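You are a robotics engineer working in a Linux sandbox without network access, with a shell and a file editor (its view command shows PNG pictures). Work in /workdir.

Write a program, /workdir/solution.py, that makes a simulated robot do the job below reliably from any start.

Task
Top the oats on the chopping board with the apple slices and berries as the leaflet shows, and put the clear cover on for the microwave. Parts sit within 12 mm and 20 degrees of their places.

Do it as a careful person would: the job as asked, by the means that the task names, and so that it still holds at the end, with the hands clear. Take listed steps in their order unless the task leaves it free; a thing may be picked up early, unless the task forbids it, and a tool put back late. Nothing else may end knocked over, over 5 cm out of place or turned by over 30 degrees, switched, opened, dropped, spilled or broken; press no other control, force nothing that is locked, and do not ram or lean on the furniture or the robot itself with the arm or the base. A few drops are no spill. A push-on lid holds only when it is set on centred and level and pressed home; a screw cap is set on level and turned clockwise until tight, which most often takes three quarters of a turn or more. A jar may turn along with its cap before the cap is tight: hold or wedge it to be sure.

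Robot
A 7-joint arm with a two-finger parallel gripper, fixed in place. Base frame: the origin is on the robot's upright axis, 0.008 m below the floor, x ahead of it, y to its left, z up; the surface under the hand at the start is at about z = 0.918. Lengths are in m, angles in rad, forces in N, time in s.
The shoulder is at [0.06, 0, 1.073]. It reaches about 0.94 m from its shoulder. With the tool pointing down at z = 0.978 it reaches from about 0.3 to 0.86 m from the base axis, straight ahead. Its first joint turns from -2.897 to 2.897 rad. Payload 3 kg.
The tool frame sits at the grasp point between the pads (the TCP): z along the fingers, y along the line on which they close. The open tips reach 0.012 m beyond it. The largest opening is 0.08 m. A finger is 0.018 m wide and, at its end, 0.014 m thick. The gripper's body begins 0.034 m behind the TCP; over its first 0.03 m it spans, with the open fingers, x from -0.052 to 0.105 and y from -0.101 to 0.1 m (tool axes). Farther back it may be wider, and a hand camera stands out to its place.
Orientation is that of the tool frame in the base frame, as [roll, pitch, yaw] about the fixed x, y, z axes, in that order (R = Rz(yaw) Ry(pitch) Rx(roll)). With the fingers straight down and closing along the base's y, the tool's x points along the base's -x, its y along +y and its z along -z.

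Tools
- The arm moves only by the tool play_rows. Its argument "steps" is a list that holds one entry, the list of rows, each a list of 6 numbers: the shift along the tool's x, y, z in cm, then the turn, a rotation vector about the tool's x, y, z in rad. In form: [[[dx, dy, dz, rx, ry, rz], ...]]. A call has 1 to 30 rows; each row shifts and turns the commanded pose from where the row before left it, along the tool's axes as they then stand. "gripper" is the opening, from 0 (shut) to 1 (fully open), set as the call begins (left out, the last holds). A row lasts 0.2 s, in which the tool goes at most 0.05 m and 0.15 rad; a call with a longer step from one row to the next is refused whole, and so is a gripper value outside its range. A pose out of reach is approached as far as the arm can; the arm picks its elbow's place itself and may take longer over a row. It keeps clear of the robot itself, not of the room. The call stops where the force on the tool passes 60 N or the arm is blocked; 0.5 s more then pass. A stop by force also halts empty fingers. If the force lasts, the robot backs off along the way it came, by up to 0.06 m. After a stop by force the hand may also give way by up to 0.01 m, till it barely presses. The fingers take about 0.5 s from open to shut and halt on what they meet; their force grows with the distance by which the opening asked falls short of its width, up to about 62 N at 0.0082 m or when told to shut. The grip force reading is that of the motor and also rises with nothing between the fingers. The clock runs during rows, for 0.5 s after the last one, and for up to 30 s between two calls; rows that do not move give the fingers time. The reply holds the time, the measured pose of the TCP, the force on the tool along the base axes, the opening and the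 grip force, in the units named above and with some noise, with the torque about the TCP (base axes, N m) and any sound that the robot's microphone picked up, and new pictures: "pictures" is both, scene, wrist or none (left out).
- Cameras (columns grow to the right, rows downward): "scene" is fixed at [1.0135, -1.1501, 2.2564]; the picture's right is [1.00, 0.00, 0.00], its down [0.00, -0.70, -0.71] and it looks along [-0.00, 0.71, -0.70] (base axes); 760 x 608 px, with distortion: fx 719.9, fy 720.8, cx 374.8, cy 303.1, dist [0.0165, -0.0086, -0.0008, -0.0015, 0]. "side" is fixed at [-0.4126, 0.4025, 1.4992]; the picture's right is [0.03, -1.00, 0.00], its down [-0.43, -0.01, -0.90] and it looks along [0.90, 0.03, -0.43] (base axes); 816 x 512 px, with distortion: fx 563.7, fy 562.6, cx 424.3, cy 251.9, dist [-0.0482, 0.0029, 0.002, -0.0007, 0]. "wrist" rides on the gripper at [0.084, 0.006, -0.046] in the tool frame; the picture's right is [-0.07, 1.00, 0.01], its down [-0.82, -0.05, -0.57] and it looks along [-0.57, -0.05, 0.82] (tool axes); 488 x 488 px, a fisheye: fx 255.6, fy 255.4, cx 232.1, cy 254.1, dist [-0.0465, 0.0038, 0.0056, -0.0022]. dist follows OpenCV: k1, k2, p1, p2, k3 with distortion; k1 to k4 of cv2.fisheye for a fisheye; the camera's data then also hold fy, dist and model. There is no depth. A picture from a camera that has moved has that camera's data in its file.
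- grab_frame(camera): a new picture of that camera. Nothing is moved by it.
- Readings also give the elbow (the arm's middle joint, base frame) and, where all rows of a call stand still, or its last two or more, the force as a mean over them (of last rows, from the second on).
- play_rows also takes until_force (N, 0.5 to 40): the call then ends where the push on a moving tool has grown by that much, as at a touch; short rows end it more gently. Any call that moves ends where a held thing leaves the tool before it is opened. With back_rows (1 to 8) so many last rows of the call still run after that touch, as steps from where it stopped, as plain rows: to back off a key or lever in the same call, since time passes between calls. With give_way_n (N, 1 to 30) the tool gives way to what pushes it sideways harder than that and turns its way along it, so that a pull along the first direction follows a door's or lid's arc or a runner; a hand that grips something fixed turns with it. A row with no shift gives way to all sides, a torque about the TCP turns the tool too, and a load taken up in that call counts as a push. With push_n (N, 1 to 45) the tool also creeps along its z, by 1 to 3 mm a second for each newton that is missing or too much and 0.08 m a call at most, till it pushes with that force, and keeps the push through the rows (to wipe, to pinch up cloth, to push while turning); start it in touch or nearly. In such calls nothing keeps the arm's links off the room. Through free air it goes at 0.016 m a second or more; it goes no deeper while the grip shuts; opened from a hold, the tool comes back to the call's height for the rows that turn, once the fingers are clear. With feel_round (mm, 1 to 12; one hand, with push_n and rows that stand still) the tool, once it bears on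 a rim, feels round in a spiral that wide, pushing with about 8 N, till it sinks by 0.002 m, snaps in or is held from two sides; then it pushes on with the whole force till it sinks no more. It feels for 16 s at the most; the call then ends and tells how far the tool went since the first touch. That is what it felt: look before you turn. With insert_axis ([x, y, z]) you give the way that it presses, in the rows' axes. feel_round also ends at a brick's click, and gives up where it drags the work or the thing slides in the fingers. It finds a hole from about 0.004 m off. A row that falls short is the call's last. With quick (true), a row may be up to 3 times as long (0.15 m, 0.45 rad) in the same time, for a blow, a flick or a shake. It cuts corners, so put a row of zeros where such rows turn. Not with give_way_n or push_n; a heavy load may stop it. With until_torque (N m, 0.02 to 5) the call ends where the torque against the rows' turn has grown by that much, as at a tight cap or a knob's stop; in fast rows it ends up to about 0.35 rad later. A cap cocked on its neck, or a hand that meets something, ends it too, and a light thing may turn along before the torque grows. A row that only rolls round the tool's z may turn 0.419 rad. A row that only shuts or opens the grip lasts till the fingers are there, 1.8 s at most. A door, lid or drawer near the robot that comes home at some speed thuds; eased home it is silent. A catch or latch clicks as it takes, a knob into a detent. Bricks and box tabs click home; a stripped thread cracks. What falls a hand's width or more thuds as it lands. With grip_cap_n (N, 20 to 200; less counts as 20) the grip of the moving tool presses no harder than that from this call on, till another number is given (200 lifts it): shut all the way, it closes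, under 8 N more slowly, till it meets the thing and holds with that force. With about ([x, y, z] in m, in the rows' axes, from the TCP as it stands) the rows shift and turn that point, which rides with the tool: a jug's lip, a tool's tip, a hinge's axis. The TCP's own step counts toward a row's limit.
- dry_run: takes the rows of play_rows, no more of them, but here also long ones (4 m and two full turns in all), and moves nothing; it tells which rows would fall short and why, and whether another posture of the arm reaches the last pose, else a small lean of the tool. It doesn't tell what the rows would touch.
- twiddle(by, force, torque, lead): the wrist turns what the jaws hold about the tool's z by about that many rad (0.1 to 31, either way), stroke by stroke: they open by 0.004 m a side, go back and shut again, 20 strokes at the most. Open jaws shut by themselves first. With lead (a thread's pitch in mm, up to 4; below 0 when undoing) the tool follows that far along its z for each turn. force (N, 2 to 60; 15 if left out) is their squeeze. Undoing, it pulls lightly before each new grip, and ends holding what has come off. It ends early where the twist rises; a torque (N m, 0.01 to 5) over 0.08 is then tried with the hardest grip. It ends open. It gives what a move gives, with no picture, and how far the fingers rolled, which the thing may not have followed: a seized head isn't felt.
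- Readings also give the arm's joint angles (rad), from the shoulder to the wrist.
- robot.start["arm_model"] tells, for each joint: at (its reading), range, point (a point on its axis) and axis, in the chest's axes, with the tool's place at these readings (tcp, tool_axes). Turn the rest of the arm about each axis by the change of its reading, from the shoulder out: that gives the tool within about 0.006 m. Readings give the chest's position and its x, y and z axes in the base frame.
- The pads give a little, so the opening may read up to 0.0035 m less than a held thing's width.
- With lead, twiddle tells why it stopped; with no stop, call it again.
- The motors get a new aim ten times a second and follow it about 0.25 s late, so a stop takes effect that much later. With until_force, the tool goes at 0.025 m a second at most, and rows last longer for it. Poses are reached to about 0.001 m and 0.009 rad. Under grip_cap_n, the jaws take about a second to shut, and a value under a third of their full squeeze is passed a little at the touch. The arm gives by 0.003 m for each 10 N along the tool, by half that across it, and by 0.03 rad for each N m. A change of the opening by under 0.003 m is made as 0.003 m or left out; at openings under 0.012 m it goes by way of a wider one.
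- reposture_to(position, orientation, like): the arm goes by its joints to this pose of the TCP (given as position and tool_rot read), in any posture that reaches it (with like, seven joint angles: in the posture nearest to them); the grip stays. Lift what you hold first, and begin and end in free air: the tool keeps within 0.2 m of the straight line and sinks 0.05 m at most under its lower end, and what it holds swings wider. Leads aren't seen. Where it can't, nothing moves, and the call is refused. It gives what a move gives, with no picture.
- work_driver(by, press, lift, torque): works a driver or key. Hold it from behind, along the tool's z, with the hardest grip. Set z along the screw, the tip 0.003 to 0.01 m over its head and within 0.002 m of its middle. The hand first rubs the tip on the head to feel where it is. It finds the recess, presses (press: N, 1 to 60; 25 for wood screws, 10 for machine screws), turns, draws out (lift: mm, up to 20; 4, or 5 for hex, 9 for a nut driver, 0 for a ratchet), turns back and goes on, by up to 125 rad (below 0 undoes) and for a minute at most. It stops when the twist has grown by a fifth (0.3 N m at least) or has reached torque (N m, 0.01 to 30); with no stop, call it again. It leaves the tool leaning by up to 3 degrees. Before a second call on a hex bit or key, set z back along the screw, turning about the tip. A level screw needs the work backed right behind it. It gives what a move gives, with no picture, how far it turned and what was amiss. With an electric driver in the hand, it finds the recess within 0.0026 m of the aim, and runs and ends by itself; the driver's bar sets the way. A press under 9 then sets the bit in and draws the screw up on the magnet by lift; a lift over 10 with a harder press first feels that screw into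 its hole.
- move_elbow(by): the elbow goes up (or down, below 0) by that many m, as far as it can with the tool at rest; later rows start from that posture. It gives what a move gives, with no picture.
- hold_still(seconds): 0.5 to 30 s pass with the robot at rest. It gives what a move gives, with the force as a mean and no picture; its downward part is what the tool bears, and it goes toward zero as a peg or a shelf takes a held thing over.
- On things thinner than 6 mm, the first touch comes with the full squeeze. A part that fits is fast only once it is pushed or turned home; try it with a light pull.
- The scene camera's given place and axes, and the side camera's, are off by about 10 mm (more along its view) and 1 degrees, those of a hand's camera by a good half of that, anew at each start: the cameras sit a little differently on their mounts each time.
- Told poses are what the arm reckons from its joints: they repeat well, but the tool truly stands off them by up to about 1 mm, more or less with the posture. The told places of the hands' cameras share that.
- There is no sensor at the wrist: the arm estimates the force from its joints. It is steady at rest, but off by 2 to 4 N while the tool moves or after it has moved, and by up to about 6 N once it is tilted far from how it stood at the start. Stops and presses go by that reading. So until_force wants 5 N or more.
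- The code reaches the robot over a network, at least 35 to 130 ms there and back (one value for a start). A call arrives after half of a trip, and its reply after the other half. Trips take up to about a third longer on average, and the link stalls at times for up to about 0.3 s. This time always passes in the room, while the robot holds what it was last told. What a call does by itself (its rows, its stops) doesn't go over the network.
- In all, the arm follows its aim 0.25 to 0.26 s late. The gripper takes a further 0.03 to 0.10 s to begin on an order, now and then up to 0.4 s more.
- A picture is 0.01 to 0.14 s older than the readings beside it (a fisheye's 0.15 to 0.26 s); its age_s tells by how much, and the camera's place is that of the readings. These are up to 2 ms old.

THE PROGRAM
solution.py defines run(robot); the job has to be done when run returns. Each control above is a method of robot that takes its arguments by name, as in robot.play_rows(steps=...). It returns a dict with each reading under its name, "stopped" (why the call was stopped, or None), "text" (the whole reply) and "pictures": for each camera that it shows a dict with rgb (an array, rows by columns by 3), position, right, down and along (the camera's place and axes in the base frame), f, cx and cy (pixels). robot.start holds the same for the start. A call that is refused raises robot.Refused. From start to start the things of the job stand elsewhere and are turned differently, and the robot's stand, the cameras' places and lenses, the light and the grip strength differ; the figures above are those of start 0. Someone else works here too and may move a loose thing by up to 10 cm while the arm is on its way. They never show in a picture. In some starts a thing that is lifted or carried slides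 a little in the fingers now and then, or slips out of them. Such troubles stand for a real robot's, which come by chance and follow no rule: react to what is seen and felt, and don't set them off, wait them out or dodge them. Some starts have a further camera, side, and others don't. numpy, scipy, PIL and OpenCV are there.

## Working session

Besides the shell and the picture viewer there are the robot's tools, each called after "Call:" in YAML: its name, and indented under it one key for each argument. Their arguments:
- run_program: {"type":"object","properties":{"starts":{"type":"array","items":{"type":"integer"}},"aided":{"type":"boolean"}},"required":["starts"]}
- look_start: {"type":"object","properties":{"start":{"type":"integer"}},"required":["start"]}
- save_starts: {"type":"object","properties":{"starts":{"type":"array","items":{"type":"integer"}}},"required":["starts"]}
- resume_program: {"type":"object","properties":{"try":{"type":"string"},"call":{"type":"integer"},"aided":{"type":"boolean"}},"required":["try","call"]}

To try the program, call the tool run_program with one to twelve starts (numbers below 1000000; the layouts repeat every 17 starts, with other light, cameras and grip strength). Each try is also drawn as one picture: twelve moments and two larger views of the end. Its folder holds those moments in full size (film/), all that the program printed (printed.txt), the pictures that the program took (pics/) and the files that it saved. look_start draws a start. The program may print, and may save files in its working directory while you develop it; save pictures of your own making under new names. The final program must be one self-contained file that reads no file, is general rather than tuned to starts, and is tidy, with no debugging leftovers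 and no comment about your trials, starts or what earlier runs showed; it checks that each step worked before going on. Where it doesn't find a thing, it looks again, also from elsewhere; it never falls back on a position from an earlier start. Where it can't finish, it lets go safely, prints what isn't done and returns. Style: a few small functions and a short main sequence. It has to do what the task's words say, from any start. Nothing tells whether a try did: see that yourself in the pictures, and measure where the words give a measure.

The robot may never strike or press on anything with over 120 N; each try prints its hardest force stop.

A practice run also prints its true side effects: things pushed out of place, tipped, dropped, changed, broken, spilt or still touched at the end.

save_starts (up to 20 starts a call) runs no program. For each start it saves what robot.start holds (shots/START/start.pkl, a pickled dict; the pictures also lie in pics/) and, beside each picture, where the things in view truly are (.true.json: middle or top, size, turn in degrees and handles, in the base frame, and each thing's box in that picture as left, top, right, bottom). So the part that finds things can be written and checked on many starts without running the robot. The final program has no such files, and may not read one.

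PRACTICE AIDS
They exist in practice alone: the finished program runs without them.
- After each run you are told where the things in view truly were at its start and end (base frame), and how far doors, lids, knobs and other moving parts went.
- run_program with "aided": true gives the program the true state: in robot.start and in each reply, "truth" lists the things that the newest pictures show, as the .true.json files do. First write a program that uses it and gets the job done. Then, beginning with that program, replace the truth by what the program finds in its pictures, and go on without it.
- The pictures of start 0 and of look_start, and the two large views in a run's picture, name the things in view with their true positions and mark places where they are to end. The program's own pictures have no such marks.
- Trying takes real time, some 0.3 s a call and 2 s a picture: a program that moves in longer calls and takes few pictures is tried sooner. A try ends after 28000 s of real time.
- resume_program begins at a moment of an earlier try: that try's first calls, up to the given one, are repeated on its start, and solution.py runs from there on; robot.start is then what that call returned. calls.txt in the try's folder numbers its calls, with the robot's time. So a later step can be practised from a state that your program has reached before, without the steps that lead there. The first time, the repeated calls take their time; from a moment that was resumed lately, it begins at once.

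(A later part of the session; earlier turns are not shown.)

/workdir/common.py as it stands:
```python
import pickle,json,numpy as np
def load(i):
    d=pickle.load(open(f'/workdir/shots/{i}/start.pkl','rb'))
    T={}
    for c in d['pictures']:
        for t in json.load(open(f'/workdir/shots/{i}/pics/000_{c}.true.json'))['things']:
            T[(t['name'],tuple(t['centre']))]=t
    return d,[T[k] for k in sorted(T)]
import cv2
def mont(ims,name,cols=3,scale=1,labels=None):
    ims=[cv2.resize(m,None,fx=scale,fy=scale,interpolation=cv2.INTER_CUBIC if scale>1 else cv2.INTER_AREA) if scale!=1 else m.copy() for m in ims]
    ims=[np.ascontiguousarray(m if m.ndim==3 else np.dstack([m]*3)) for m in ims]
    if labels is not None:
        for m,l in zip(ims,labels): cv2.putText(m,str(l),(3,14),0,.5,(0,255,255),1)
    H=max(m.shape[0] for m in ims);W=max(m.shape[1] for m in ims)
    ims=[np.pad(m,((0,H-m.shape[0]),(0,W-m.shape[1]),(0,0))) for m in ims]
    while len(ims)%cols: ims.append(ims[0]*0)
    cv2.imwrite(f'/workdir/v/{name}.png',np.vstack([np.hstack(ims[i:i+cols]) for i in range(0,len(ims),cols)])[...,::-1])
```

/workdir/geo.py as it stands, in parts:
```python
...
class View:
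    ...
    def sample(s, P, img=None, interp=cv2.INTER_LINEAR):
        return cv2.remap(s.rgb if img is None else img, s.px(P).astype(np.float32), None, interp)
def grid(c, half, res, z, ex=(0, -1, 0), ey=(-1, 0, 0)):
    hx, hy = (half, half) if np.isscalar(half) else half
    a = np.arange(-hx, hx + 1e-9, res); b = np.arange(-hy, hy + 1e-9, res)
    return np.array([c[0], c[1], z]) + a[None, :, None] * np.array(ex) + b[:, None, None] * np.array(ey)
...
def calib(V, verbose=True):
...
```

Call:
run_program:
  starts: [0,1,2,3,4,5,6,7,8,9,10,11]
  aided: true

```text
start 0: the program ran to its end; ended at 109 s after 82 calls; force stops 0; side effects: none; picture: runs/006_start0/film.png
truly, at the start (base frame, m): oat bowl middle [0.487, 0.49, 0.967], turned -59.0 degrees; apple slice middle [0.482, 0.647, 0.941], turned 151.0 degrees; blackberry middle [0.537, 0.284, 0.944], turned 176.0 degrees; apple slice middle [0.37, 0.444, 0.941], turned -168.0 degrees; blackberry middle [0.581, 0.562, 0.944], turned -32.0 degrees; apple slice middle [0.532, 0.359, 0.941], turned -96.0 degrees; blackberry middle [0.456, 0.267, 0.929], turned 151.0 degrees; raspberry middle [0.6, 0.413, 0.944], turned -128.0 degrees; microwave cover middle [0.228, 0.563, 0.966], turned 60.0 degrees; chopping board middle [0.415, 0.545, 0.926], turned -40.0 degrees
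truly, at the end (base frame, m): oat bowl middle [0.487, 0.49, 0.967], turned -59.0 degrees; apple slice middle [0.482, 0.647, 0.941], turned 151.0 degrees; blackberry middle [0.537, 0.284, 0.944], turned 176.0 degrees; apple slice middle [0.37, 0.444, 0.941], turned -168.0 degrees; blackberry middle [0.581, 0.562, 0.944], turned -32.0 degrees; apple slice middle [0.532, 0.359, 0.941], turned -96.0 degrees; blackberry middle [0.456, 0.267, 0.929], turned 151.0 degrees; raspberry middle [0.6, 0.413, 0.944], turned -128.0 degrees; microwave cover middle [0.228, 0.563, 0.966], turned 60.0 degrees; apple middle [0.12, 0.707, 0.951], turned -65.0 degrees; chopping board middle [0.415, 0.545, 0.926], turned -40.0 degrees; pot holder middle [0.014, 0.849, 0.921], its own corners [[-0.13, 0.845, 0.922], [0.0, 0.709, 0.921], [0.151, 0.852, 0.922], [0.021, 0.988, 0.922]], 100% lying open; leaflet middle [0.469, 0.837, 1.049], turned -40.0 degrees
truly, parts that move: kitchen scale tare button slides from 0 (shut) to 2 (open) mm: -0 at the start, -0 to -0 on the way, -0 at the end

start 1: the program ran to its end; ended at 102 s after 82 calls; force stops 0; side effects: none; picture: runs/006_start1/film.png
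truly, at the start (base frame, m): oat bowl middle [0.54, 0.387, 0.95], turned -39.0 degrees; apple slice middle [0.64, 0.166, 0.924], turned -111.0 degrees; blackberry middle [0.775, 0.331, 0.927], turned -97.0 degrees; apple slice middle [0.507, 0.271, 0.924], turned -127.0 degrees; blackberry middle [0.678, 0.141, 0.912], turned -129.0 degrees; apple slice middle [0.625, 0.316, 0.924], turned 115.0 degrees; blackberry middle [0.755, 0.287, 0.927], turned -112.0 degrees; raspberry middle [0.437, 0.31, 0.927], turned 46.0 degrees; microwave cover middle [0.419, 0.505, 0.949], turned 52.0 degrees; chopping board middle [0.524, 0.4, 0.909], turned -39.0 degrees
truly, at the end (base frame, m): oat bowl middle [0.54, 0.387, 0.95], turned -39.0 degrees; apple slice middle [0.64, 0.166, 0.924], turned -111.0 degrees; blackberry middle [0.775, 0.331, 0.927], turned -97.0 degrees; apple slice middle [0.507, 0.271, 0.924], turned -127.0 degrees; blackberry middle [0.678, 0.141, 0.912], turned -129.0 degrees; apple slice middle [0.625, 0.316, 0.924], turned 115.0 degrees; blackberry middle [0.755, 0.287, 0.927], turned -112.0 degrees; raspberry middle [0.437, 0.31, 0.927], turned 46.0 degrees; microwave cover middle [0.419, 0.505, 0.949], turned 52.0 degrees; apple middle [0.224, 0.554, 0.934], turned -82.0 degrees; chopping board middle [0.524, 0.4, 0.909], turned -39.0 degrees; leaflet middle [0.557, 0.712, 1.033], turned -40.0 degrees; pot holder middle [0.121, 0.701, 0.904], its own corners [[-0.023, 0.696, 0.905], [0.108, 0.561, 0.904], [0.257, 0.705, 0.905], [0.127, 0.84, 0.905]], 100% lying open

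start 2: the program ran to its end; ended at 104 s after 82 calls; force stops 0; side effects: none; picture: runs/006_start2/film.png
truly, at the start (base frame, m): oat bowl middle [0.612, 0.434, 0.966], turned -36.0 degrees; apple slice middle [0.806, 0.36, 0.94], turned 42.0 degrees; blackberry middle [0.614, 0.211, 0.93], turned 138.0 degrees; apple slice middle [0.452, 0.365, 0.927], turned 106.0 degrees; blackberry middle [0.769, 0.418, 0.944], turned -177.0 degrees; apple slice middle [0.523, 0.341, 0.94], turned -23.0 degrees; blackberry middle [0.773, 0.264, 0.944], turned -2.0 degrees; raspberry middle [0.679, 0.231, 0.943], turned -109.0 degrees; microwave cover middle [0.446, 0.545, 0.965], turned 151.0 degrees; chopping board middle [0.593, 0.431, 0.926], turned -42.0 degrees
truly, at the end (base frame, m): oat bowl middle [0.612, 0.434, 0.966], turned -36.0 degrees; apple slice middle [0.806, 0.36, 0.94], turned 42.0 degrees; blackberry middle [0.614, 0.211, 0.93], turned 138.0 degrees; apple slice middle [0.452, 0.365, 0.927], turned 106.0 degrees; blackberry middle [0.769, 0.418, 0.944], turned -177.0 degrees; apple slice middle [0.523, 0.341, 0.94], turned -23.0 degrees; blackberry middle [0.773, 0.264, 0.944], turned -2.0 degrees; raspberry middle [0.679, 0.231, 0.943], turned -109.0 degrees; microwave cover middle [0.446, 0.545, 0.965], turned 151.0 degrees; apple middle [0.299, 0.58, 0.952], turned -111.0 degrees; chopping board middle [0.593, 0.431, 0.926], turned -42.0 degrees; leaflet middle [0.643, 0.725, 1.059], turned -45.0 degrees; pot holder middle [0.197, 0.746, 0.922], its own corners [[0.054, 0.749, 0.923], [0.176, 0.607, 0.922], [0.334, 0.742, 0.923], [0.211, 0.884, 0.923]], 100% lying open; kitchen scale middle [0.337, 0.94, 0.928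], turned 144.0 degrees
truly, parts that move: kitchen scale tare button slides from 0 (shut) to 2 (open) mm: -0 at the start, -0 to -0 on the way, -0 at the end

start 3: the program ran to its end; ended at 99 s after 82 calls; force stops 0; side effects: none; picture: runs/006_start3/film.png
truly, at the start (base frame, m): oat bowl middle [0.489, 0.322, 0.947], turned -50.0 degrees; apple slice middle [0.76, 0.314, 0.921], turned -87.0 degrees; blackberry middle [0.557, 0.391, 0.924], turned 112.0 degrees; apple slice middle [0.55, 0.569, 0.921], turned -13.0 degrees; blackberry middle [0.692, 0.326, 0.924], turned -16.0 degrees; apple slice middle [0.663, 0.462, 0.921], turned 162.0 degrees; blackberry middle [0.714, 0.364, 0.924], turned 122.0 degrees; raspberry middle [0.668, 0.35, 0.924], turned 89.0 degrees; microwave cover middle [0.41, 0.546, 0.946], turned -166.0 degrees
truly, at the end (base frame, m): oat bowl middle [0.489, 0.322, 0.947], turned -50.0 degrees; apple slice middle [0.76, 0.314, 0.921], turned -87.0 degrees; blackberry middle [0.557, 0.391, 0.924], turned 112.0 degrees; apple slice middle [0.55, 0.569, 0.921], turned -13.0 degrees; blackberry middle [0.692, 0.326, 0.924], turned -16.0 degrees; apple slice middle [0.663, 0.462, 0.921], turned 162.0 degrees; blackberry middle [0.714, 0.364, 0.924], turned 122.0 degrees; raspberry middle [0.668, 0.35, 0.924], turned 89.0 degrees; microwave cover middle [0.41, 0.546, 0.946], turned -166.0 degrees; apple middle [0.295, 0.655, 0.933], turned -175.0 degrees; chopping board middle [0.537, 0.435, 0.907], turned -50.0 degrees; leaflet middle [0.648, 0.716, 1.036], turned -51.0 degrees; pot holder middle [0.203, 0.813, 0.903], its own corners [[0.061, 0.836, 0.904], [0.162, 0.678, 0.903], [0.337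, 0.79, 0.904], [0.236, 0.948, 0.904]], 100% lying open
truly, parts that move: kitchen scale tare button slides from 0 (shut) to 2 (open) mm: -0 at the start, -0 to -0 on the way, -0 at the end

start 4: the program ran to its end; ended at 107 s after 82 calls; force stops 0; side effects: none; picture: runs/006_start4/film.png
truly, at the start (base frame, m): oat bowl middle [0.511, 0.396, 0.967], turned -34.0 degrees; apple slice middle [0.535, 0.188, 0.942], turned 4.0 degrees; blackberry middle [0.614, 0.213, 0.945], turned -84.0 degrees; apple slice middle [0.387, 0.383, 0.942], turned -73.0 degrees; blackberry middle [0.406, 0.303, 0.931], turned -177.0 degrees; apple slice middle [0.673, 0.309, 0.942], turned 59.0 degrees; blackberry middle [0.544, 0.211, 0.945], turned 16.0 degrees; raspberry middle [0.679, 0.22, 0.944], turned 78.0 degrees; microwave cover middle [0.375, 0.53, 0.967], turned -155.0 degrees; apple middle [0.243, 0.622, 0.953], turned -142.0 degrees
truly, at the end (base frame, m): oat bowl middle [0.511, 0.396, 0.967], turned -34.0 degrees; apple slice middle [0.535, 0.188, 0.942], turned 4.0 degrees; blackberry middle [0.614, 0.213, 0.945], turned -84.0 degrees; apple slice middle [0.387, 0.383, 0.942], turned -73.0 degrees; blackberry middle [0.406, 0.303, 0.931], turned -177.0 degrees; apple slice middle [0.673, 0.309, 0.942], turned 59.0 degrees; blackberry middle [0.544, 0.211, 0.945], turned 16.0 degrees; raspberry middle [0.679, 0.22, 0.944], turned 78.0 degrees; microwave cover middle [0.375, 0.53, 0.967], turned -155.0 degrees; apple middle [0.243, 0.622, 0.953], turned -142.0 degrees; chopping board middle [0.505, 0.404, 0.927], turned -52.0 degrees; leaflet middle [0.618, 0.664, 1.059], turned -53.0 degrees; pot holder middle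 [0.176, 0.785, 0.923], its own corners [[0.035, 0.811, 0.924], [0.133, 0.651, 0.923], [0.311, 0.76, 0.923], [0.212, 0.919, 0.924]], 100% lying open
truly, parts that move: kitchen scale tare button slides from 0 (shut) to 2 (open) mm: -0 at the start, -0 to -0 on the way, -0 at the end

start 5: the program ran to its end; ended at 113 s after 82 calls; force stops 0; side effects: none; picture: runs/006_start5/film.png
truly, at the start (base frame, m): oat bowl middle [0.645, 0.342, 0.966], turned -42.0 degrees; apple slice middle [0.453, 0.387, 0.94], turned 20.0 degrees; blackberry middle [0.814, 0.346, 0.929], turned -131.0 degrees; apple slice middle [0.689, 0.092, 0.926], turned 16.0 degrees; blackberry middle [0.68, 0.447, 0.944], turned -173.0 degrees; apple slice middle [0.667, 0.201, 0.94], turned 173.0 degrees; blackberry middle [0.759, 0.18, 0.944], turned 161.0 degrees; raspberry middle [0.672, 0.143, 0.943], turned 124.0 degrees; microwave cover middle [0.511, 0.495, 0.965], turned 135.0 degrees; apple middle [0.372, 0.565, 0.951], turned -116.0 degrees
truly, at the end (base frame, m): oat bowl middle [0.645, 0.342, 0.966], turned -42.0 degrees; apple slice middle [0.453, 0.387, 0.94], turned 20.0 degrees; blackberry middle [0.814, 0.346, 0.929], turned -131.0 degrees; apple slice middle [0.689, 0.092, 0.926], turned 16.0 degrees; blackberry middle [0.68, 0.447, 0.944], turned -173.0 degrees; apple slice middle [0.667, 0.201, 0.94], turned 173.0 degrees; blackberry middle [0.759, 0.18, 0.944], turned 161.0 degrees; raspberry middle [0.672, 0.143, 0.943], turned 124.0 degrees; microwave cover middle [0.511, 0.495, 0.965], turned 135.0 degrees; apple middle [0.372, 0.565, 0.951], turned -116.0 degrees; chopping board middle [0.62, 0.371, 0.925], turned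 -50.0 degrees; leaflet middle [0.726, 0.606, 1.045], turned -49.0 degrees; pot holder middle [0.277, 0.731, 0.921], its own corners [[0.134, 0.749, 0.922], [0.241, 0.595, 0.921], [0.412, 0.712, 0.921], [0.306, 0.867, 0.922]], 100% lying open; kitchen scale middle [0.521, 0.874, 0.927], turned 125.0 degrees
truly, parts that move: kitchen scale tare button slides from 0 (shut) to 2 (open) mm: -0 at the start, -0 to -0 on the way, -0 at the end

start 6: the program ran to its end; ended at 104 s after 82 calls; force stops 0; side effects: none; picture: runs/006_start6/film.png
truly, at the start (base frame, m): oat bowl middle [0.489, 0.421, 0.956], turned -37.0 degrees; apple slice middle [0.61, 0.264, 0.931], turned 77.0 degrees; blackberry middle [0.541, 0.189, 0.92], turned -41.0 degrees; apple slice middle [0.686, 0.426, 0.918], turned -65.0 degrees; blackberry middle [0.378, 0.363, 0.921], turned 115.0 degrees; apple slice middle [0.533, 0.528, 0.931], turned -67.0 degrees; blackberry middle [0.335, 0.399, 0.921], turned -137.0 degrees; raspberry middle [0.75, 0.325, 0.92], turned 30.0 degrees; microwave cover middle [0.361, 0.541, 0.956], turned -35.0 degrees; chopping board middle [0.474, 0.445, 0.916], turned -43.0 degrees; apple middle [0.207, 0.616, 0.942], turned -124.0 degrees; leaflet middle [0.516, 0.738, 1.035], turned -43.0 degrees
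truly, at the end (base frame, m): oat bowl middle [0.489, 0.421, 0.956], turned -37.0 degrees; apple slice middle [0.61, 0.264, 0.931], turned 77.0 degrees; blackberry middle [0.541, 0.189, 0.92], turned -41.0 degrees; apple slice middle [0.686, 0.426, 0.918], turned -65.0 degrees; blackberry middle [0.378, 0.363, 0.921], turned 115.0 degrees; apple slice middle [0.533, 0.528, 0.931], turned -67.0 degrees; blackberry middle [0.335, 0.399, 0.921], turned -137.0 degrees; raspberry middle [0.75, 0.325, 0.92], turned 30.0 degrees; microwave cover middle [0.361, 0.541, 0.956], turned -35.0 degrees; apple middle [0.207, 0.616, 0.942], turned -124.0 degrees; chopping board middle [0.474, 0.445, 0.916], turned -43.0 degrees; leaflet middle [0.516, 0.738, 1.035], turned -43.0 degrees; pot holder middle [0.092, 0.772, 0.913], its own corners [[-0.052, 0.777, 0.913], [0.07, 0.634, 0.912], [0.228, 0.767, 0.913], [0.107, 0.911, 0.914]], 100% lying open

start 7: the program ran to its end; ended at 107 s after 82 calls; force stops 0; side effects: none; picture: runs/006_start7/film.png
truly, at the start (base frame, m): oat bowl middle [0.548, 0.356, 0.954], turned -33.0 degrees; apple slice middle [0.688, 0.332, 0.928], turned -17.0 degrees; blackberry middle [0.697, 0.148, 0.917], turned -123.0 degrees; apple slice middle [0.819, 0.303, 0.915], turned -41.0 degrees; blackberry middle [0.799, 0.248, 0.917], turned -121.0 degrees; apple slice middle [0.658, 0.411, 0.928], turned 126.0 degrees; blackberry middle [0.611, 0.232, 0.931], turned 142.0 degrees; raspberry middle [0.622, 0.269, 0.93], turned 117.0 degrees; microwave cover middle [0.431, 0.503, 0.953], turned -20.0 degrees
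truly, at the end (base frame, m): oat bowl middle [0.548, 0.356, 0.954], turned -33.0 degrees; apple slice middle [0.688, 0.332, 0.928], turned -17.0 degrees; blackberry middle [0.697, 0.148, 0.917], turned -123.0 degrees; apple slice middle [0.819, 0.303, 0.915], turned -41.0 degrees; blackberry middle [0.799, 0.248, 0.917], turned -121.0 degrees; apple slice middle [0.658, 0.411, 0.928], turned 126.0 degrees; blackberry middle [0.611, 0.232, 0.931], turned 142.0 degrees; raspberry middle [0.622, 0.269, 0.93], turned 117.0 degrees; microwave cover middle [0.431, 0.503, 0.953], turned -20.0 degrees; apple middle [0.277, 0.552, 0.939], turned -161.0 degrees; chopping board middle [0.546, 0.382, 0.913], turned -46.0 degrees; leaflet middle [0.616, 0.683, 1.031], turned -41.0 degrees; pot holder middle [0.185, 0.711, 0.909], its own corners [[0.041, 0.716, 0.91], [0.161, 0.572, 0.909], [0.321, 0.705, 0.909], [0.201, 0.849, 0.91]], 100% lying open; kitchen scale middle [0.38, 0.921, 0.915], turned 124.0 degrees
truly, parts that move: kitchen scale tare button slides from 0 (shut) to 2 (open) mm: -0 at the start, -0 to -0 on the way, -0 at the end

start 8: the program ran to its end; ended at 105 s after 82 calls; force stops 0; side effects: none; picture: runs/006_start8/film.png
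truly, at the start (base frame, m): oat bowl middle [0.45, 0.432, 0.959], turned -45.0 degrees; apple slice middle [0.433, 0.28, 0.928], turned -136.0 degrees; blackberry middle [0.659, 0.378, 0.937], turned -74.0 degrees; apple slice middle [0.582, 0.222, 0.934], turned -35.0 degrees; blackberry middle [0.581, 0.357, 0.937], turned 72.0 degrees; apple slice middle [0.589, 0.469, 0.934], turned 155.0 degrees; blackberry middle [0.386, 0.347, 0.937], turned 109.0 degrees; raspberry middle [0.644, 0.315, 0.936], turned -123.0 degrees; microwave cover middle [0.311, 0.542, 0.959], turned -137.0 degrees; apple middle [0.167, 0.613, 0.944], turned -150.0 degrees; chopping board middle [0.45, 0.443, 0.918], turned -40.0 degrees
truly, at the end (base frame, m): oat bowl middle [0.45, 0.432, 0.959], turned -45.0 degrees; apple slice middle [0.433, 0.28, 0.928], turned -136.0 degrees; blackberry middle [0.659, 0.378, 0.937], turned -74.0 degrees; apple slice middle [0.582, 0.222, 0.934], turned -35.0 degrees; blackberry middle [0.581, 0.357, 0.937], turned 72.0 degrees; apple slice middle [0.589, 0.469, 0.934], turned 155.0 degrees; blackberry middle [0.386, 0.347, 0.937], turned 109.0 degrees; raspberry middle [0.644, 0.315, 0.936], turned -123.0 degrees; microwave cover middle [0.311, 0.542, 0.959], turned -137.0 degrees; apple middle [0.167, 0.613, 0.944], turned -150.0 degrees; chopping board middle [0.45, 0.443, 0.918], turned -40.0 degrees; leaflet middle [0.509, 0.735, 1.049], turned -40.0 degrees; pot holder middle [0.053, 0.752, 0.914], its own corners [[-0.091, 0.749, 0.915], [0.037, 0.612, 0.914], [0.189, 0.753, 0.914], [0.062, 0.891, 0.915]], 100% lying open

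start 9: the program ran to its end; ended at 113 s after 82 calls; force stops 0; side effects: none; picture: runs/006_start9/film.png
truly, at the start (base frame, m): oat bowl middle [0.493, 0.544, 0.966], turned -47.0 degrees; apple slice middle [0.45, 0.425, 0.94], turned -20.0 degrees; blackberry middle [0.62, 0.502, 0.943], turned 130.0 degrees; apple slice middle [0.654, 0.545, 0.94], turned -47.0 degrees; blackberry middle [0.427, 0.657, 0.943], turned -31.0 degrees; apple slice middle [0.497, 0.363, 0.94], turned -69.0 degrees; blackberry middle [0.586, 0.487, 0.943], turned -34.0 degrees; raspberry middle [0.586, 0.579, 0.943], turned 167.0 degrees; microwave cover middle [0.285, 0.615, 0.965], turned -46.0 degrees
truly, at the end (base frame, m): oat bowl middle [0.493, 0.544, 0.966], turned -47.0 degrees; apple slice middle [0.45, 0.425, 0.94], turned -20.0 degrees; blackberry middle [0.62, 0.502, 0.943], turned 130.0 degrees; apple slice middle [0.654, 0.545, 0.94], turned -47.0 degrees; blackberry middle [0.427, 0.657, 0.943], turned -31.0 degrees; apple slice middle [0.497, 0.363, 0.94], turned -69.0 degrees; blackberry middle [0.586, 0.487, 0.943], turned -34.0 degrees; raspberry middle [0.586, 0.579, 0.943], turned 167.0 degrees; microwave cover middle [0.285, 0.615, 0.965], turned -46.0 degrees; apple middle [0.187, 0.731, 0.95], turned -71.0 degrees; chopping board middle [0.462, 0.556, 0.925], turned -42.0 degrees; pot holder middle [0.076, 0.878, 0.921], its own corners [[-0.068, 0.881, 0.921], [0.055, 0.739, 0.92], [0.212, 0.875, 0.921], [0.089, 1.017, 0.922]], 100% lying open; leaflet middle [0.539, 0.856, 1.056], turned -42.0 degrees
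truly, parts that move: kitchen scale tare button slides from 0 (shut) to 2 (open) mm: -0 at the start, -0 to -0 on the way, -0 at the end

start 10: the program ran to its end; ended at 109 s after 82 calls; force stops 0; side effects: none; picture: runs/006_start10/film.png
truly, at the start (base frame, m): oat bowl middle [0.585, 0.38, 0.965], turned -41.0 degrees; apple slice middle [0.613, 0.218, 0.939], turned -55.0 degrees; blackberry middle [0.646, 0.132, 0.929], turned 126.0 degrees; apple slice middle [0.706, 0.325, 0.939], turned 129.0 degrees; blackberry middle [0.669, 0.498, 0.929], turned -95.0 degrees; apple slice middle [0.782, 0.334, 0.939], turned 144.0 degrees; blackberry middle [0.854, 0.284, 0.929], turned -75.0 degrees; raspberry middle [0.657, 0.217, 0.942], turned -164.0 degrees; microwave cover middle [0.46, 0.521, 0.964], turned 53.0 degrees; apple middle [0.33, 0.604, 0.951], turned -158.0 degrees; chopping board middle [0.585, 0.394, 0.925], turned -49.0 degrees
truly, at the end (base frame, m): oat bowl middle [0.585, 0.38, 0.965], turned -41.0 degrees; apple slice middle [0.613, 0.218, 0.939], turned -55.0 degrees; blackberry middle [0.646, 0.132, 0.929], turned 126.0 degrees; apple slice middle [0.706, 0.325, 0.939], turned 129.0 degrees; blackberry middle [0.669, 0.498, 0.929], turned -95.0 degrees; apple slice middle [0.782, 0.334, 0.939], turned 144.0 degrees; blackberry middle [0.854, 0.284, 0.929], turned -75.0 degrees; raspberry middle [0.657, 0.217, 0.942], turned -164.0 degrees; microwave cover middle [0.46, 0.521, 0.964], turned 53.0 degrees; apple middle [0.33, 0.604, 0.951], turned -158.0 degrees; chopping board middle [0.585, 0.394, 0.925], turned -49.0 degrees; pot holder middle [0.24, 0.761, 0.921], its own corners [[0.098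, 0.781, 0.922], [0.203, 0.625, 0.921], [0.375, 0.741, 0.921], [0.27, 0.897, 0.922]], 100% lying open; leaflet middle [0.687, 0.674, 1.051], turned -49.0 degrees; kitchen scale middle [0.464, 0.927, 0.927], turned 135.0 degrees
truly, parts that move: kitchen scale tare button slides from 0 (shut) to 2 (open) mm: -0 at the start, -0 to -0 on the way, -0 at the end

start 11: the program ran to its end; ended at 105 s after 82 calls; force stops 0; side effects: none; picture: runs/006_start11/film.png
truly, at the start (base frame, m): oat bowl middle [0.556, 0.438, 0.966], turned -34.0 degrees; apple slice middle [0.631, 0.541, 0.94], turned -6.0 degrees; blackberry middle [0.708, 0.399, 0.943], turned 70.0 degrees; apple slice middle [0.756, 0.441, 0.94], turned 136.0 degrees; blackberry middle [0.481, 0.317, 0.928], turned -5.0 degrees; apple slice middle [0.43, 0.419, 0.94], turned -29.0 degrees; blackberry middle [0.588, 0.283, 0.943], turned 29.0 degrees; raspberry middle [0.704, 0.271, 0.943], turned 86.0 degrees; microwave cover middle [0.444, 0.581, 0.965], turned -85.0 degrees; apple middle [0.278, 0.637, 0.95], turned -155.0 degrees
truly, at the end (base frame, m): oat bowl middle [0.556, 0.438, 0.966], turned -34.0 degrees; apple slice middle [0.631, 0.541, 0.94], turned -6.0 degrees; blackberry middle [0.708, 0.399, 0.943], turned 70.0 degrees; apple slice middle [0.756, 0.441, 0.94], turned 136.0 degrees; blackberry middle [0.481, 0.317, 0.928], turned -5.0 degrees; apple slice middle [0.43, 0.419, 0.94], turned -29.0 degrees; blackberry middle [0.588, 0.283, 0.943], turned 29.0 degrees; raspberry middle [0.704, 0.271, 0.943], turned 86.0 degrees; microwave cover middle [0.444, 0.581, 0.965], turned -85.0 degrees; apple middle [0.278, 0.637, 0.95], turned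 -155.0 degrees; chopping board middle [0.568, 0.454, 0.925], turned -44.0 degrees; leaflet middle [0.643, 0.741, 1.048], turned -44.0 degrees; pot holder middle [0.19, 0.789, 0.921], its own corners [[0.047, 0.797, 0.921], [0.165, 0.651, 0.92], [0.326, 0.781, 0.921], [0.208, 0.927, 0.921]], 100% lying open; kitchen scale middle [0.339, 1.002, 0.926], turned 133.0 degrees
truly, parts that move: kitchen scale tare button slides from 0 (shut) to 2 (open) mm: -0 at the start, -0 to -0 on the way, -0 at the end
```

Call:
run_program:
  starts: [12,13,14,15,16,31,33,24]
  aided: true

```text
start 12: the program ran to its end; ended at 111 s after 82 calls; force stops 0; side effects: none; picture: runs/007_start12/film.png
truly, at the start (base frame, m): oat bowl middle [0.55, 0.551, 0.949], turned -143.0 degrees; apple slice middle [0.653, 0.304, 0.909], turned 62.0 degrees; blackberry middle [0.525, 0.366, 0.926], turned -100.0 degrees; apple slice middle [0.685, 0.38, 0.923], turned 109.0 degrees; blackberry middle [0.573, 0.342, 0.926], turned 20.0 degrees; apple slice middle [0.476, 0.462, 0.923], turned -119.0 degrees; blackberry middle [0.51, 0.413, 0.926], turned -55.0 degrees; raspberry middle [0.701, 0.493, 0.926], turned 44.0 degrees; microwave cover middle [0.381, 0.586, 0.948], turned -81.0 degrees; apple middle [0.217, 0.692, 0.933], turned -109.0 degrees
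truly, at the end (base frame, m): oat bowl middle [0.55, 0.551, 0.949], turned -143.0 degrees; apple slice middle [0.653, 0.304, 0.909], turned 62.0 degrees; blackberry middle [0.525, 0.366, 0.926], turned -100.0 degrees; apple slice middle [0.685, 0.38, 0.923], turned 109.0 degrees; blackberry middle [0.573, 0.342, 0.926], turned 20.0 degrees; apple slice middle [0.476, 0.462, 0.923], turned -119.0 degrees; blackberry middle [0.51, 0.413, 0.926], turned -55.0 degrees; raspberry middle [0.701, 0.493, 0.926], turned 44.0 degrees; microwave cover middle [0.381, 0.586, 0.948], turned -81.0 degrees; apple middle [0.217, 0.692, 0.933], turned -109.0 degrees; chopping board middle [0.512, 0.53, 0.908], turned -41.0 degrees; leaflet middle [0.571, 0.82, 1.034], turned -41.0 degrees; pot holder middle [0.116, 0.841, 0.904], its own corners [[-0.028, 0.839, 0.904], [0.1, 0.701, 0.903], [0.253, 0.841, 0.904], [0.125, 0.979, 0.905]], 100% lying open

start 13: the program ran to its end; ended at 108 s after 82 calls; force stops 0; side effects: none; picture: runs/007_start13/film.png
truly, at the start (base frame, m): oat bowl middle [0.454, 0.306, 0.946], turned 39.0 degrees; apple slice middle [0.548, 0.451, 0.925], turned 51.0 degrees; blackberry middle [0.586, 0.257, 0.929], turned -6.0 degrees; apple slice middle [0.612, 0.521, 0.925], turned -71.0 degrees; blackberry middle [0.682, 0.249, 0.929], turned -136.0 degrees; apple slice middle [0.771, 0.275, 0.925], turned 50.0 degrees; blackberry middle [0.636, 0.186, 0.929], turned -150.0 degrees; raspberry middle [0.618, 0.399, 0.928], turned 2.0 degrees; microwave cover middle [0.372, 0.506, 0.95], turned 19.0 degrees
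truly, at the end (base frame, m): oat bowl middle [0.454, 0.306, 0.946], turned 39.0 degrees; apple slice middle [0.548, 0.451, 0.925], turned 51.0 degrees; blackberry middle [0.586, 0.257, 0.929], turned -6.0 degrees; apple slice middle [0.612, 0.521, 0.925], turned -71.0 degrees; blackberry middle [0.682, 0.249, 0.929], turned -136.0 degrees; apple slice middle [0.771, 0.275, 0.925], turned 50.0 degrees; blackberry middle [0.636, 0.186, 0.929], turned -150.0 degrees; raspberry middle [0.618, 0.399, 0.928], turned 2.0 degrees; microwave cover middle [0.372, 0.506, 0.95], turned 19.0 degrees; apple middle [0.287, 0.636, 0.937], turned -139.0 degrees; chopping board middle [0.546, 0.421, 0.911], turned -52.0 degrees; pot holder middle [0.217, 0.801, 0.907], its own corners [[0.075, 0.827, 0.908], [0.174, 0.667, 0.907], [0.351, 0.776, 0.907], [0.252, 0.936, 0.908]], 100% lying open; leaflet middle [0.667, 0.697, 1.043], turned -51.0 degrees
truly, parts that move: kitchen scale tare button slides from 0 (shut) to 2 (open) mm: -0 at the start, -0 to -0 on the way, -0 at the end

start 14: the program ran to its end; ended at 104 s after 82 calls; force stops 0; side effects: none; picture: runs/007_start14/film.png
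truly, at the start (base frame, m): oat bowl middle [0.474, 0.44, 0.947], turned -32.0 degrees; apple slice middle [0.281, 0.422, 0.909], turned 121.0 degrees; blackberry middle [0.564, 0.56, 0.911], turned -101.0 degrees; apple slice middle [0.63, 0.479, 0.908], turned -38.0 degrees; blackberry middle [0.663, 0.341, 0.911], turned -77.0 degrees; apple slice middle [0.485, 0.26, 0.908], turned 33.0 degrees; blackberry middle [0.468, 0.614, 0.911], turned 60.0 degrees; raspberry middle [0.434, 0.637, 0.911], turned -11.0 degrees; microwave cover middle [0.321, 0.58, 0.946], turned 180.0 degrees; chopping board middle [0.436, 0.474, 0.907], turned -40.0 degrees
truly, at the end (base frame, m): oat bowl middle [0.474, 0.44, 0.947], turned -32.0 degrees; apple slice middle [0.281, 0.422, 0.909], turned 121.0 degrees; blackberry middle [0.564, 0.56, 0.911], turned -101.0 degrees; apple slice middle [0.63, 0.479, 0.908], turned -38.0 degrees; blackberry middle [0.663, 0.341, 0.911], turned -77.0 degrees; apple slice middle [0.485, 0.26, 0.908], turned 33.0 degrees; blackberry middle [0.468, 0.614, 0.911], turned 60.0 degrees; raspberry middle [0.434, 0.637, 0.911], turned -11.0 degrees; microwave cover middle [0.321, 0.58, 0.946], turned 180.0 degrees; apple middle [0.155, 0.628, 0.933], turned -55.0 degrees; chopping board middle [0.436, 0.474, 0.907], turned -40.0 degrees; leaflet middle [0.489, 0.767, 1.037], turned -40.0 degrees; pot holder middle [0.033, 0.777, 0.903], its own corners [[-0.11, 0.772, 0.904], [0.02, 0.637, 0.903], [0.17, 0.78, 0.903], [0.04, 0.916, 0.904]], 100% lying open
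truly, parts that move: kitchen scale tare button slides from 0 (shut) to 2 (open) mm: -0 at the start, -0 to -0 on the way, -0 at the end

start 15: the program ran to its end; ended at 105 s after 82 calls; force stops 0; side effects: none; picture: runs/007_start15/film.png
truly, at the start (base frame, m): oat bowl middle [0.494, 0.453, 0.96], turned -39.0 degrees; apple slice middle [0.382, 0.396, 0.929], turned 26.0 degrees; blackberry middle [0.632, 0.423, 0.937], turned -135.0 degrees; apple slice middle [0.619, 0.256, 0.934], turned -121.0 degrees; blackberry middle [0.545, 0.245, 0.922], turned 2.0 degrees; apple slice middle [0.584, 0.302, 0.934], turned 92.0 degrees; blackberry middle [0.702, 0.381, 0.937], turned -7.0 degrees; raspberry middle [0.65, 0.534, 0.922], turned -89.0 degrees; microwave cover middle [0.335, 0.588, 0.959], turned 2.0 degrees
truly, at the end (base frame, m): oat bowl middle [0.494, 0.453, 0.96], turned -39.0 degrees; apple slice middle [0.382, 0.396, 0.929], turned 26.0 degrees; blackberry middle [0.632, 0.423, 0.937], turned -135.0 degrees; apple slice middle [0.619, 0.256, 0.934], turned -121.0 degrees; blackberry middle [0.545, 0.245, 0.922], turned 2.0 degrees; apple slice middle [0.584, 0.302, 0.934], turned 92.0 degrees; blackberry middle [0.702, 0.381, 0.937], turned -7.0 degrees; raspberry middle [0.65, 0.534, 0.922], turned -89.0 degrees; microwave cover middle [0.335, 0.588, 0.959], turned 2.0 degrees; apple middle [0.202, 0.639, 0.944], turned -129.0 degrees; chopping board middle [0.491, 0.474, 0.919], turned -39.0 degrees; leaflet middle [0.517, 0.758, 1.044], turned -36.0 degrees; pot holder middle [0.085, 0.771, 0.915], its own corners [[-0.058, 0.765, 0.915], [0.074, 0.631, 0.914], [0.222, 0.776, 0.915], [0.09,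 0.91, 0.916]], 100% lying open; kitchen scale middle [0.214, 0.986, 0.921], turned 150.0 degrees
truly, parts that move: kitchen scale tare button slides from 0 (shut) to 2 (open) mm: -0 at the start, -0 to -0 on the way, -0 at the end

start 16: the program ran to its end; ended at 107 s after 82 calls; force stops 0; side effects: none; picture: runs/007_start16/film.png
truly, at the start (base frame, m): oat bowl middle [0.476, 0.229, 0.946], turned -153.0 degrees; apple slice middle [0.417, 0.363, 0.928], turned 38.0 degrees; blackberry middle [0.596, 0.458, 0.932], turned -81.0 degrees; apple slice middle [0.597, 0.52, 0.914], turned 94.0 degrees; blackberry middle [0.526, 0.44, 0.932], turned 28.0 degrees; apple slice middle [0.751, 0.334, 0.915], turned -130.0 degrees; blackberry middle [0.532, 0.592, 0.917], turned 122.0 degrees; raspberry middle [0.62, 0.401, 0.931], turned -82.0 degrees; microwave cover middle [0.358, 0.496, 0.953], turned -83.0 degrees
truly, at the end (base frame, m): oat bowl middle [0.476, 0.229, 0.946], turned -153.0 degrees; apple slice middle [0.417, 0.363, 0.928], turned 38.0 degrees; blackberry middle [0.596, 0.458, 0.932], turned -81.0 degrees; apple slice middle [0.597, 0.52, 0.914], turned 94.0 degrees; blackberry middle [0.526, 0.44, 0.932], turned 28.0 degrees; apple slice middle [0.751, 0.334, 0.915], turned -130.0 degrees; blackberry middle [0.532, 0.592, 0.917], turned 122.0 degrees; raspberry middle [0.62, 0.401, 0.931], turned -82.0 degrees; microwave cover middle [0.358, 0.496, 0.953], turned -83.0 degrees; apple middle [0.203, 0.657, 0.939], turned -164.0 degrees; chopping board middle [0.479, 0.459, 0.913], turned -48.0 degrees; leaflet middle [0.576, 0.741, 1.04], turned -48.0 degrees; pot holder middle [0.126, 0.818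, 0.909], its own corners [[-0.016, 0.835, 0.91], [0.092, 0.682, 0.909], [0.262, 0.801, 0.909], [0.153, 0.954, 0.91]], 100% lying open
truly, parts that move: kitchen scale tare button slides from 0 (shut) to 2 (open) mm: -0 at the start, -0 to -0 on the way, -0 at the end

start 31: the program ran to its end; ended at 109 s after 82 calls; force stops 0; side effects: none; picture: runs/007_start31/film.png
truly, at the start (base frame, m): oat bowl middle [0.474, 0.44, 0.947], turned -32.0 degrees; apple slice middle [0.288, 0.421, 0.909], turned 115.0 degrees; blackberry middle [0.564, 0.562, 0.911], turned -101.0 degrees; apple slice middle [0.629, 0.477, 0.908], turned -36.0 degrees; blackberry middle [0.663, 0.341, 0.911], turned -77.0 degrees; apple slice middle [0.485, 0.26, 0.908], turned 33.0 degrees; blackberry middle [0.468, 0.614, 0.911], turned 60.0 degrees; raspberry middle [0.434, 0.637, 0.911], turned -11.0 degrees; microwave cover middle [0.321, 0.58, 0.946], turned 180.0 degrees; chopping board middle [0.436, 0.474, 0.907], turned -40.0 degrees
truly, at the end (base frame, m): oat bowl middle [0.474, 0.44, 0.947], turned -32.0 degrees; apple slice middle [0.288, 0.421, 0.909], turned 115.0 degrees; blackberry middle [0.564, 0.562, 0.911], turned -101.0 degrees; apple slice middle [0.629, 0.477, 0.908], turned -36.0 degrees; blackberry middle [0.663, 0.341, 0.911], turned -77.0 degrees; apple slice middle [0.485, 0.26, 0.908], turned 33.0 degrees; blackberry middle [0.468, 0.614, 0.911], turned 60.0 degrees; raspberry middle [0.434, 0.637, 0.911], turned -11.0 degrees; microwave cover middle [0.321, 0.58, 0.946], turned 180.0 degrees; apple middle [0.155, 0.628, 0.933], turned -55.0 degrees; chopping board middle [0.436, 0.474, 0.907], turned -40.0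 degrees; leaflet middle [0.489, 0.767, 1.037], turned -40.0 degrees; pot holder middle [0.033, 0.777, 0.903], its own corners [[-0.11, 0.772, 0.904], [0.02, 0.637, 0.903], [0.17, 0.78, 0.903], [0.04, 0.916, 0.904]], 100% lying open
truly, parts that move: kitchen scale tare button slides from 0 (shut) to 2 (open) mm: -0 at the start, -0 to -0 on the way, -0 at the end

start 33: the program ran to its end; ended at 109 s after 82 calls; force stops 0; side effects: none; picture: runs/007_start33/film.png
truly, at the start (base frame, m): oat bowl middle [0.493, 0.244, 0.949], turned -154.0 degrees; apple slice middle [0.417, 0.363, 0.928], turned 38.0 degrees; blackberry middle [0.596, 0.457, 0.932], turned -81.0 degrees; apple slice middle [0.597, 0.52, 0.914], turned 94.0 degrees; blackberry middle [0.526, 0.439, 0.932], turned 28.0 degrees; apple slice middle [0.755, 0.333, 0.915], turned -136.0 degrees; blackberry middle [0.533, 0.592, 0.917], turned 122.0 degrees; raspberry middle [0.62, 0.401, 0.931], turned -82.0 degrees; microwave cover middle [0.358, 0.496, 0.953], turned -83.0 degrees; chopping board middle [0.48, 0.459, 0.913], turned -48.0 degrees
truly, at the end (base frame, m): oat bowl middle [0.493, 0.244, 0.949], turned -154.0 degrees; apple slice middle [0.417, 0.363, 0.928], turned 38.0 degrees; blackberry middle [0.596, 0.457, 0.932], turned -81.0 degrees; apple slice middle [0.597, 0.52, 0.914], turned 94.0 degrees; blackberry middle [0.526, 0.439, 0.932], turned 28.0 degrees; apple slice middle [0.755, 0.333, 0.915], turned -136.0 degrees; blackberry middle [0.533, 0.592, 0.917], turned 122.0 degrees; raspberry middle [0.62, 0.401, 0.931], turned -82.0 degrees; microwave cover middle [0.358, 0.496, 0.953], turned -83.0 degrees; apple middle [0.204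, 0.657, 0.939], turned -164.0 degrees; chopping board middle [0.48, 0.459, 0.913], turned -48.0 degrees; leaflet middle [0.576, 0.741, 1.04], turned -48.0 degrees; pot holder middle [0.127, 0.818, 0.909], its own corners [[-0.016, 0.835, 0.91], [0.092, 0.681, 0.909], [0.262, 0.801, 0.909], [0.154, 0.954, 0.91]], 100% lying open

start 24: the program ran to its end; ended at 109 s after 82 calls; force stops 0; side effects: none; picture: runs/007_start24/film.png
truly, at the start (base frame, m): oat bowl middle [0.548, 0.356, 0.954], turned -33.0 degrees; apple slice middle [0.688, 0.332, 0.928], turned -17.0 degrees; blackberry middle [0.697, 0.148, 0.917], turned -123.0 degrees; apple slice middle [0.817, 0.3, 0.914], turned -42.0 degrees; blackberry middle [0.799, 0.248, 0.917], turned -121.0 degrees; apple slice middle [0.658, 0.411, 0.928], turned 126.0 degrees; blackberry middle [0.611, 0.232, 0.931], turned 142.0 degrees; raspberry middle [0.622, 0.269, 0.93], turned 117.0 degrees; microwave cover middle [0.431, 0.503, 0.953], turned -20.0 degrees; chopping board middle [0.546, 0.382, 0.913], turned -46.0 degrees; apple middle [0.277, 0.552, 0.939], turned -161.0 degrees
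truly, at the end (base frame, m): oat bowl middle [0.548, 0.356, 0.954], turned -33.0 degrees; apple slice middle [0.688, 0.332, 0.928], turned -17.0 degrees; blackberry middle [0.697, 0.148, 0.917], turned -123.0 degrees; apple slice middle [0.817, 0.3, 0.914], turned -42.0 degrees; blackberry middle [0.799, 0.248, 0.917], turned -121.0 degrees; apple slice middle [0.658, 0.411, 0.928], turned 126.0 degrees; blackberry middle [0.611, 0.232, 0.931], turned 142.0 degrees; raspberry middle [0.622, 0.269, 0.93], turned 117.0 degrees; microwave cover middle [0.431, 0.503, 0.953], turned -20.0 degrees; apple middle [0.277, 0.552, 0.939], turned -161.0 degrees; chopping board middle [0.546, 0.382, 0.913], turned -46.0 degrees; leaflet middle [0.616, 0.683, 1.031], turned -41.0 degrees; pot holder middle [0.185, 0.711, 0.909], its own corners [[0.041, 0.716, 0.91], [0.161, 0.572, 0.909], [0.321, 0.705, 0.909], [0.201, 0.849, 0.91]], 100% lying open; kitchen scale middle [0.38, 0.921, 0.915], turned 124.0 degrees
truly, parts that move: kitchen scale tare button slides from 0 (shut) to 2 (open) mm: -0 at the start, -0 to -0 on the way, -0 at the end
```

```bash
cd /workdir; mkdir -p data
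python3 -c "
from common import *; from geo import *
import glob,time
for f in sorted(glob.glob('runs/00[67]_start*')):
    s=int(f.split('start')[1])
    L=pickle.load(open(f+'/log.pkl','rb')); S=pickle.load(open(f+'/seen.pkl','rb'))
    V=[View(l['pic']) for l in L[:14]]
    t=time.time(); x,P=calib(V,False)
    z=P[:,2]; h,e=np.histogram(z,np.arange(.87,.95,.002)); m=e[h.argmax()]+.001
    B=[t for t in S if t['name'][:2]=='ch'][0]; O=[t for t in S if t['name'][:2]=='oa'][0]
    print(s,len(P),round(np.median(z[abs(z-m)<.003])-B['foot_top_z'][0],4),B['size'],O['tilt'],round(time.time()-t,1),end=' | ')
    pickle.dump(dict(L=L,S=S,fix=x,P=P),open(f'data/{s}.pkl','wb'))
"; cat >> common.py <<'E'
ALL=list(range(17))+[24,31,33]
def data(s):
    D=pickle.load(open(f'/workdir/data/{s}.pkl','rb')); D['get']=lambda n:[t for t in D['S'] if t['name']==n]; return D
E
python3 -c "
from common import *; from geo import *
ims=[]
for s in ALL:
    D=data(s); View.fix=D['fix']; t=D['get']('leaflet')[0]; d=np.radians(t['yaw']+90)
    u=np.array([np.cos(d),np.sin(d),0]);v=np.array([np.sin(d),-np.cos(d),0]); a=np.radians(29.5)
    ey=-(u*np.sin(a)+np.array([0,0,np.cos(a)])); O=np.array(t['centre'])-u*t['size'][1]/2; O[2]=t['foot_top_z'][0]; H=t['size'][2]/np.cos(a)
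    c=O-ey*H/2; G=grid(c,(t['size'][0]/2,H/2),t['size'][0]/280,c[2],v,ey)
    m=View(D['L'][13]['pic']).sample(G,None,cv2.INTER_CUBIC); m=np.median([View(D['L'][i]['pic']).sample(G,None,cv2.INTER_CUBIC) for i in (2,)],0)
    ims.append(np.clip(m/np.percentile(m,80,axis=(0,1))*220,0,255).astype(np.uint8))
mont(ims,'a',5,1,ALL)
"
```

```text
0 3111 0.0001 [0.536, 0.256, 0.015] 0 2.2 | 1 3239 0.0007 [0.51, 0.258, 0.015] 0 2.2 | 10 3630 -0.0002 [0.479, 0.227, 0.013] 0 2.2 | 11 2525 -0.0004 [0.516, 0.249, 0.015] 0 2.2 | 2 2799 -0.0002 [0.504, 0.235, 0.013] 0 2.2 | 3 3586 0.0008 [0.519, 0.23, 0.013] 0 2.2 | 4 3662 -0.0005 [0.519, 0.231, 0.014] 0 2.2 | 5 3827 -0.0003 [0.479, 0.24, 0.015] 0 2.2 | 6 3527 -0.0005 [0.496, 0.223, 0.013] 0 2.1 | 7 4545 0.0003 [0.475, 0.235, 0.014] 0 2.2 | 8 3457 0.0003 [0.504, 0.241, 0.015] 0 2.3 | 9 3101 -0.0006 [0.491, 0.249, 0.015] 0 2.2 | 12 2652 -0.0001 [0.477, 0.252, 0.014] 0 2.2 | 13 2352 0.0009 [0.519, 0.239, 0.013] 14 2.1 | 14 3582 0.0006 [0.465, 0.223, 0.013] 0 2.1 | 15 2608 -0.0009 [0.519, 0.236, 0.014] 0 2.2 | 16 3152 0.0004 [0.513, 0.224, 0.015] 11 2.3 | 24 3489 0.0001 [0.475, 0.235, 0.014] 0 2.3 | 31 3569 0.0008 [0.465, 0.223, 0.013] 0 2.3 | 33 3624 0.0007 [0.513, 0.224, 0.015] 16 2.3 | 
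```

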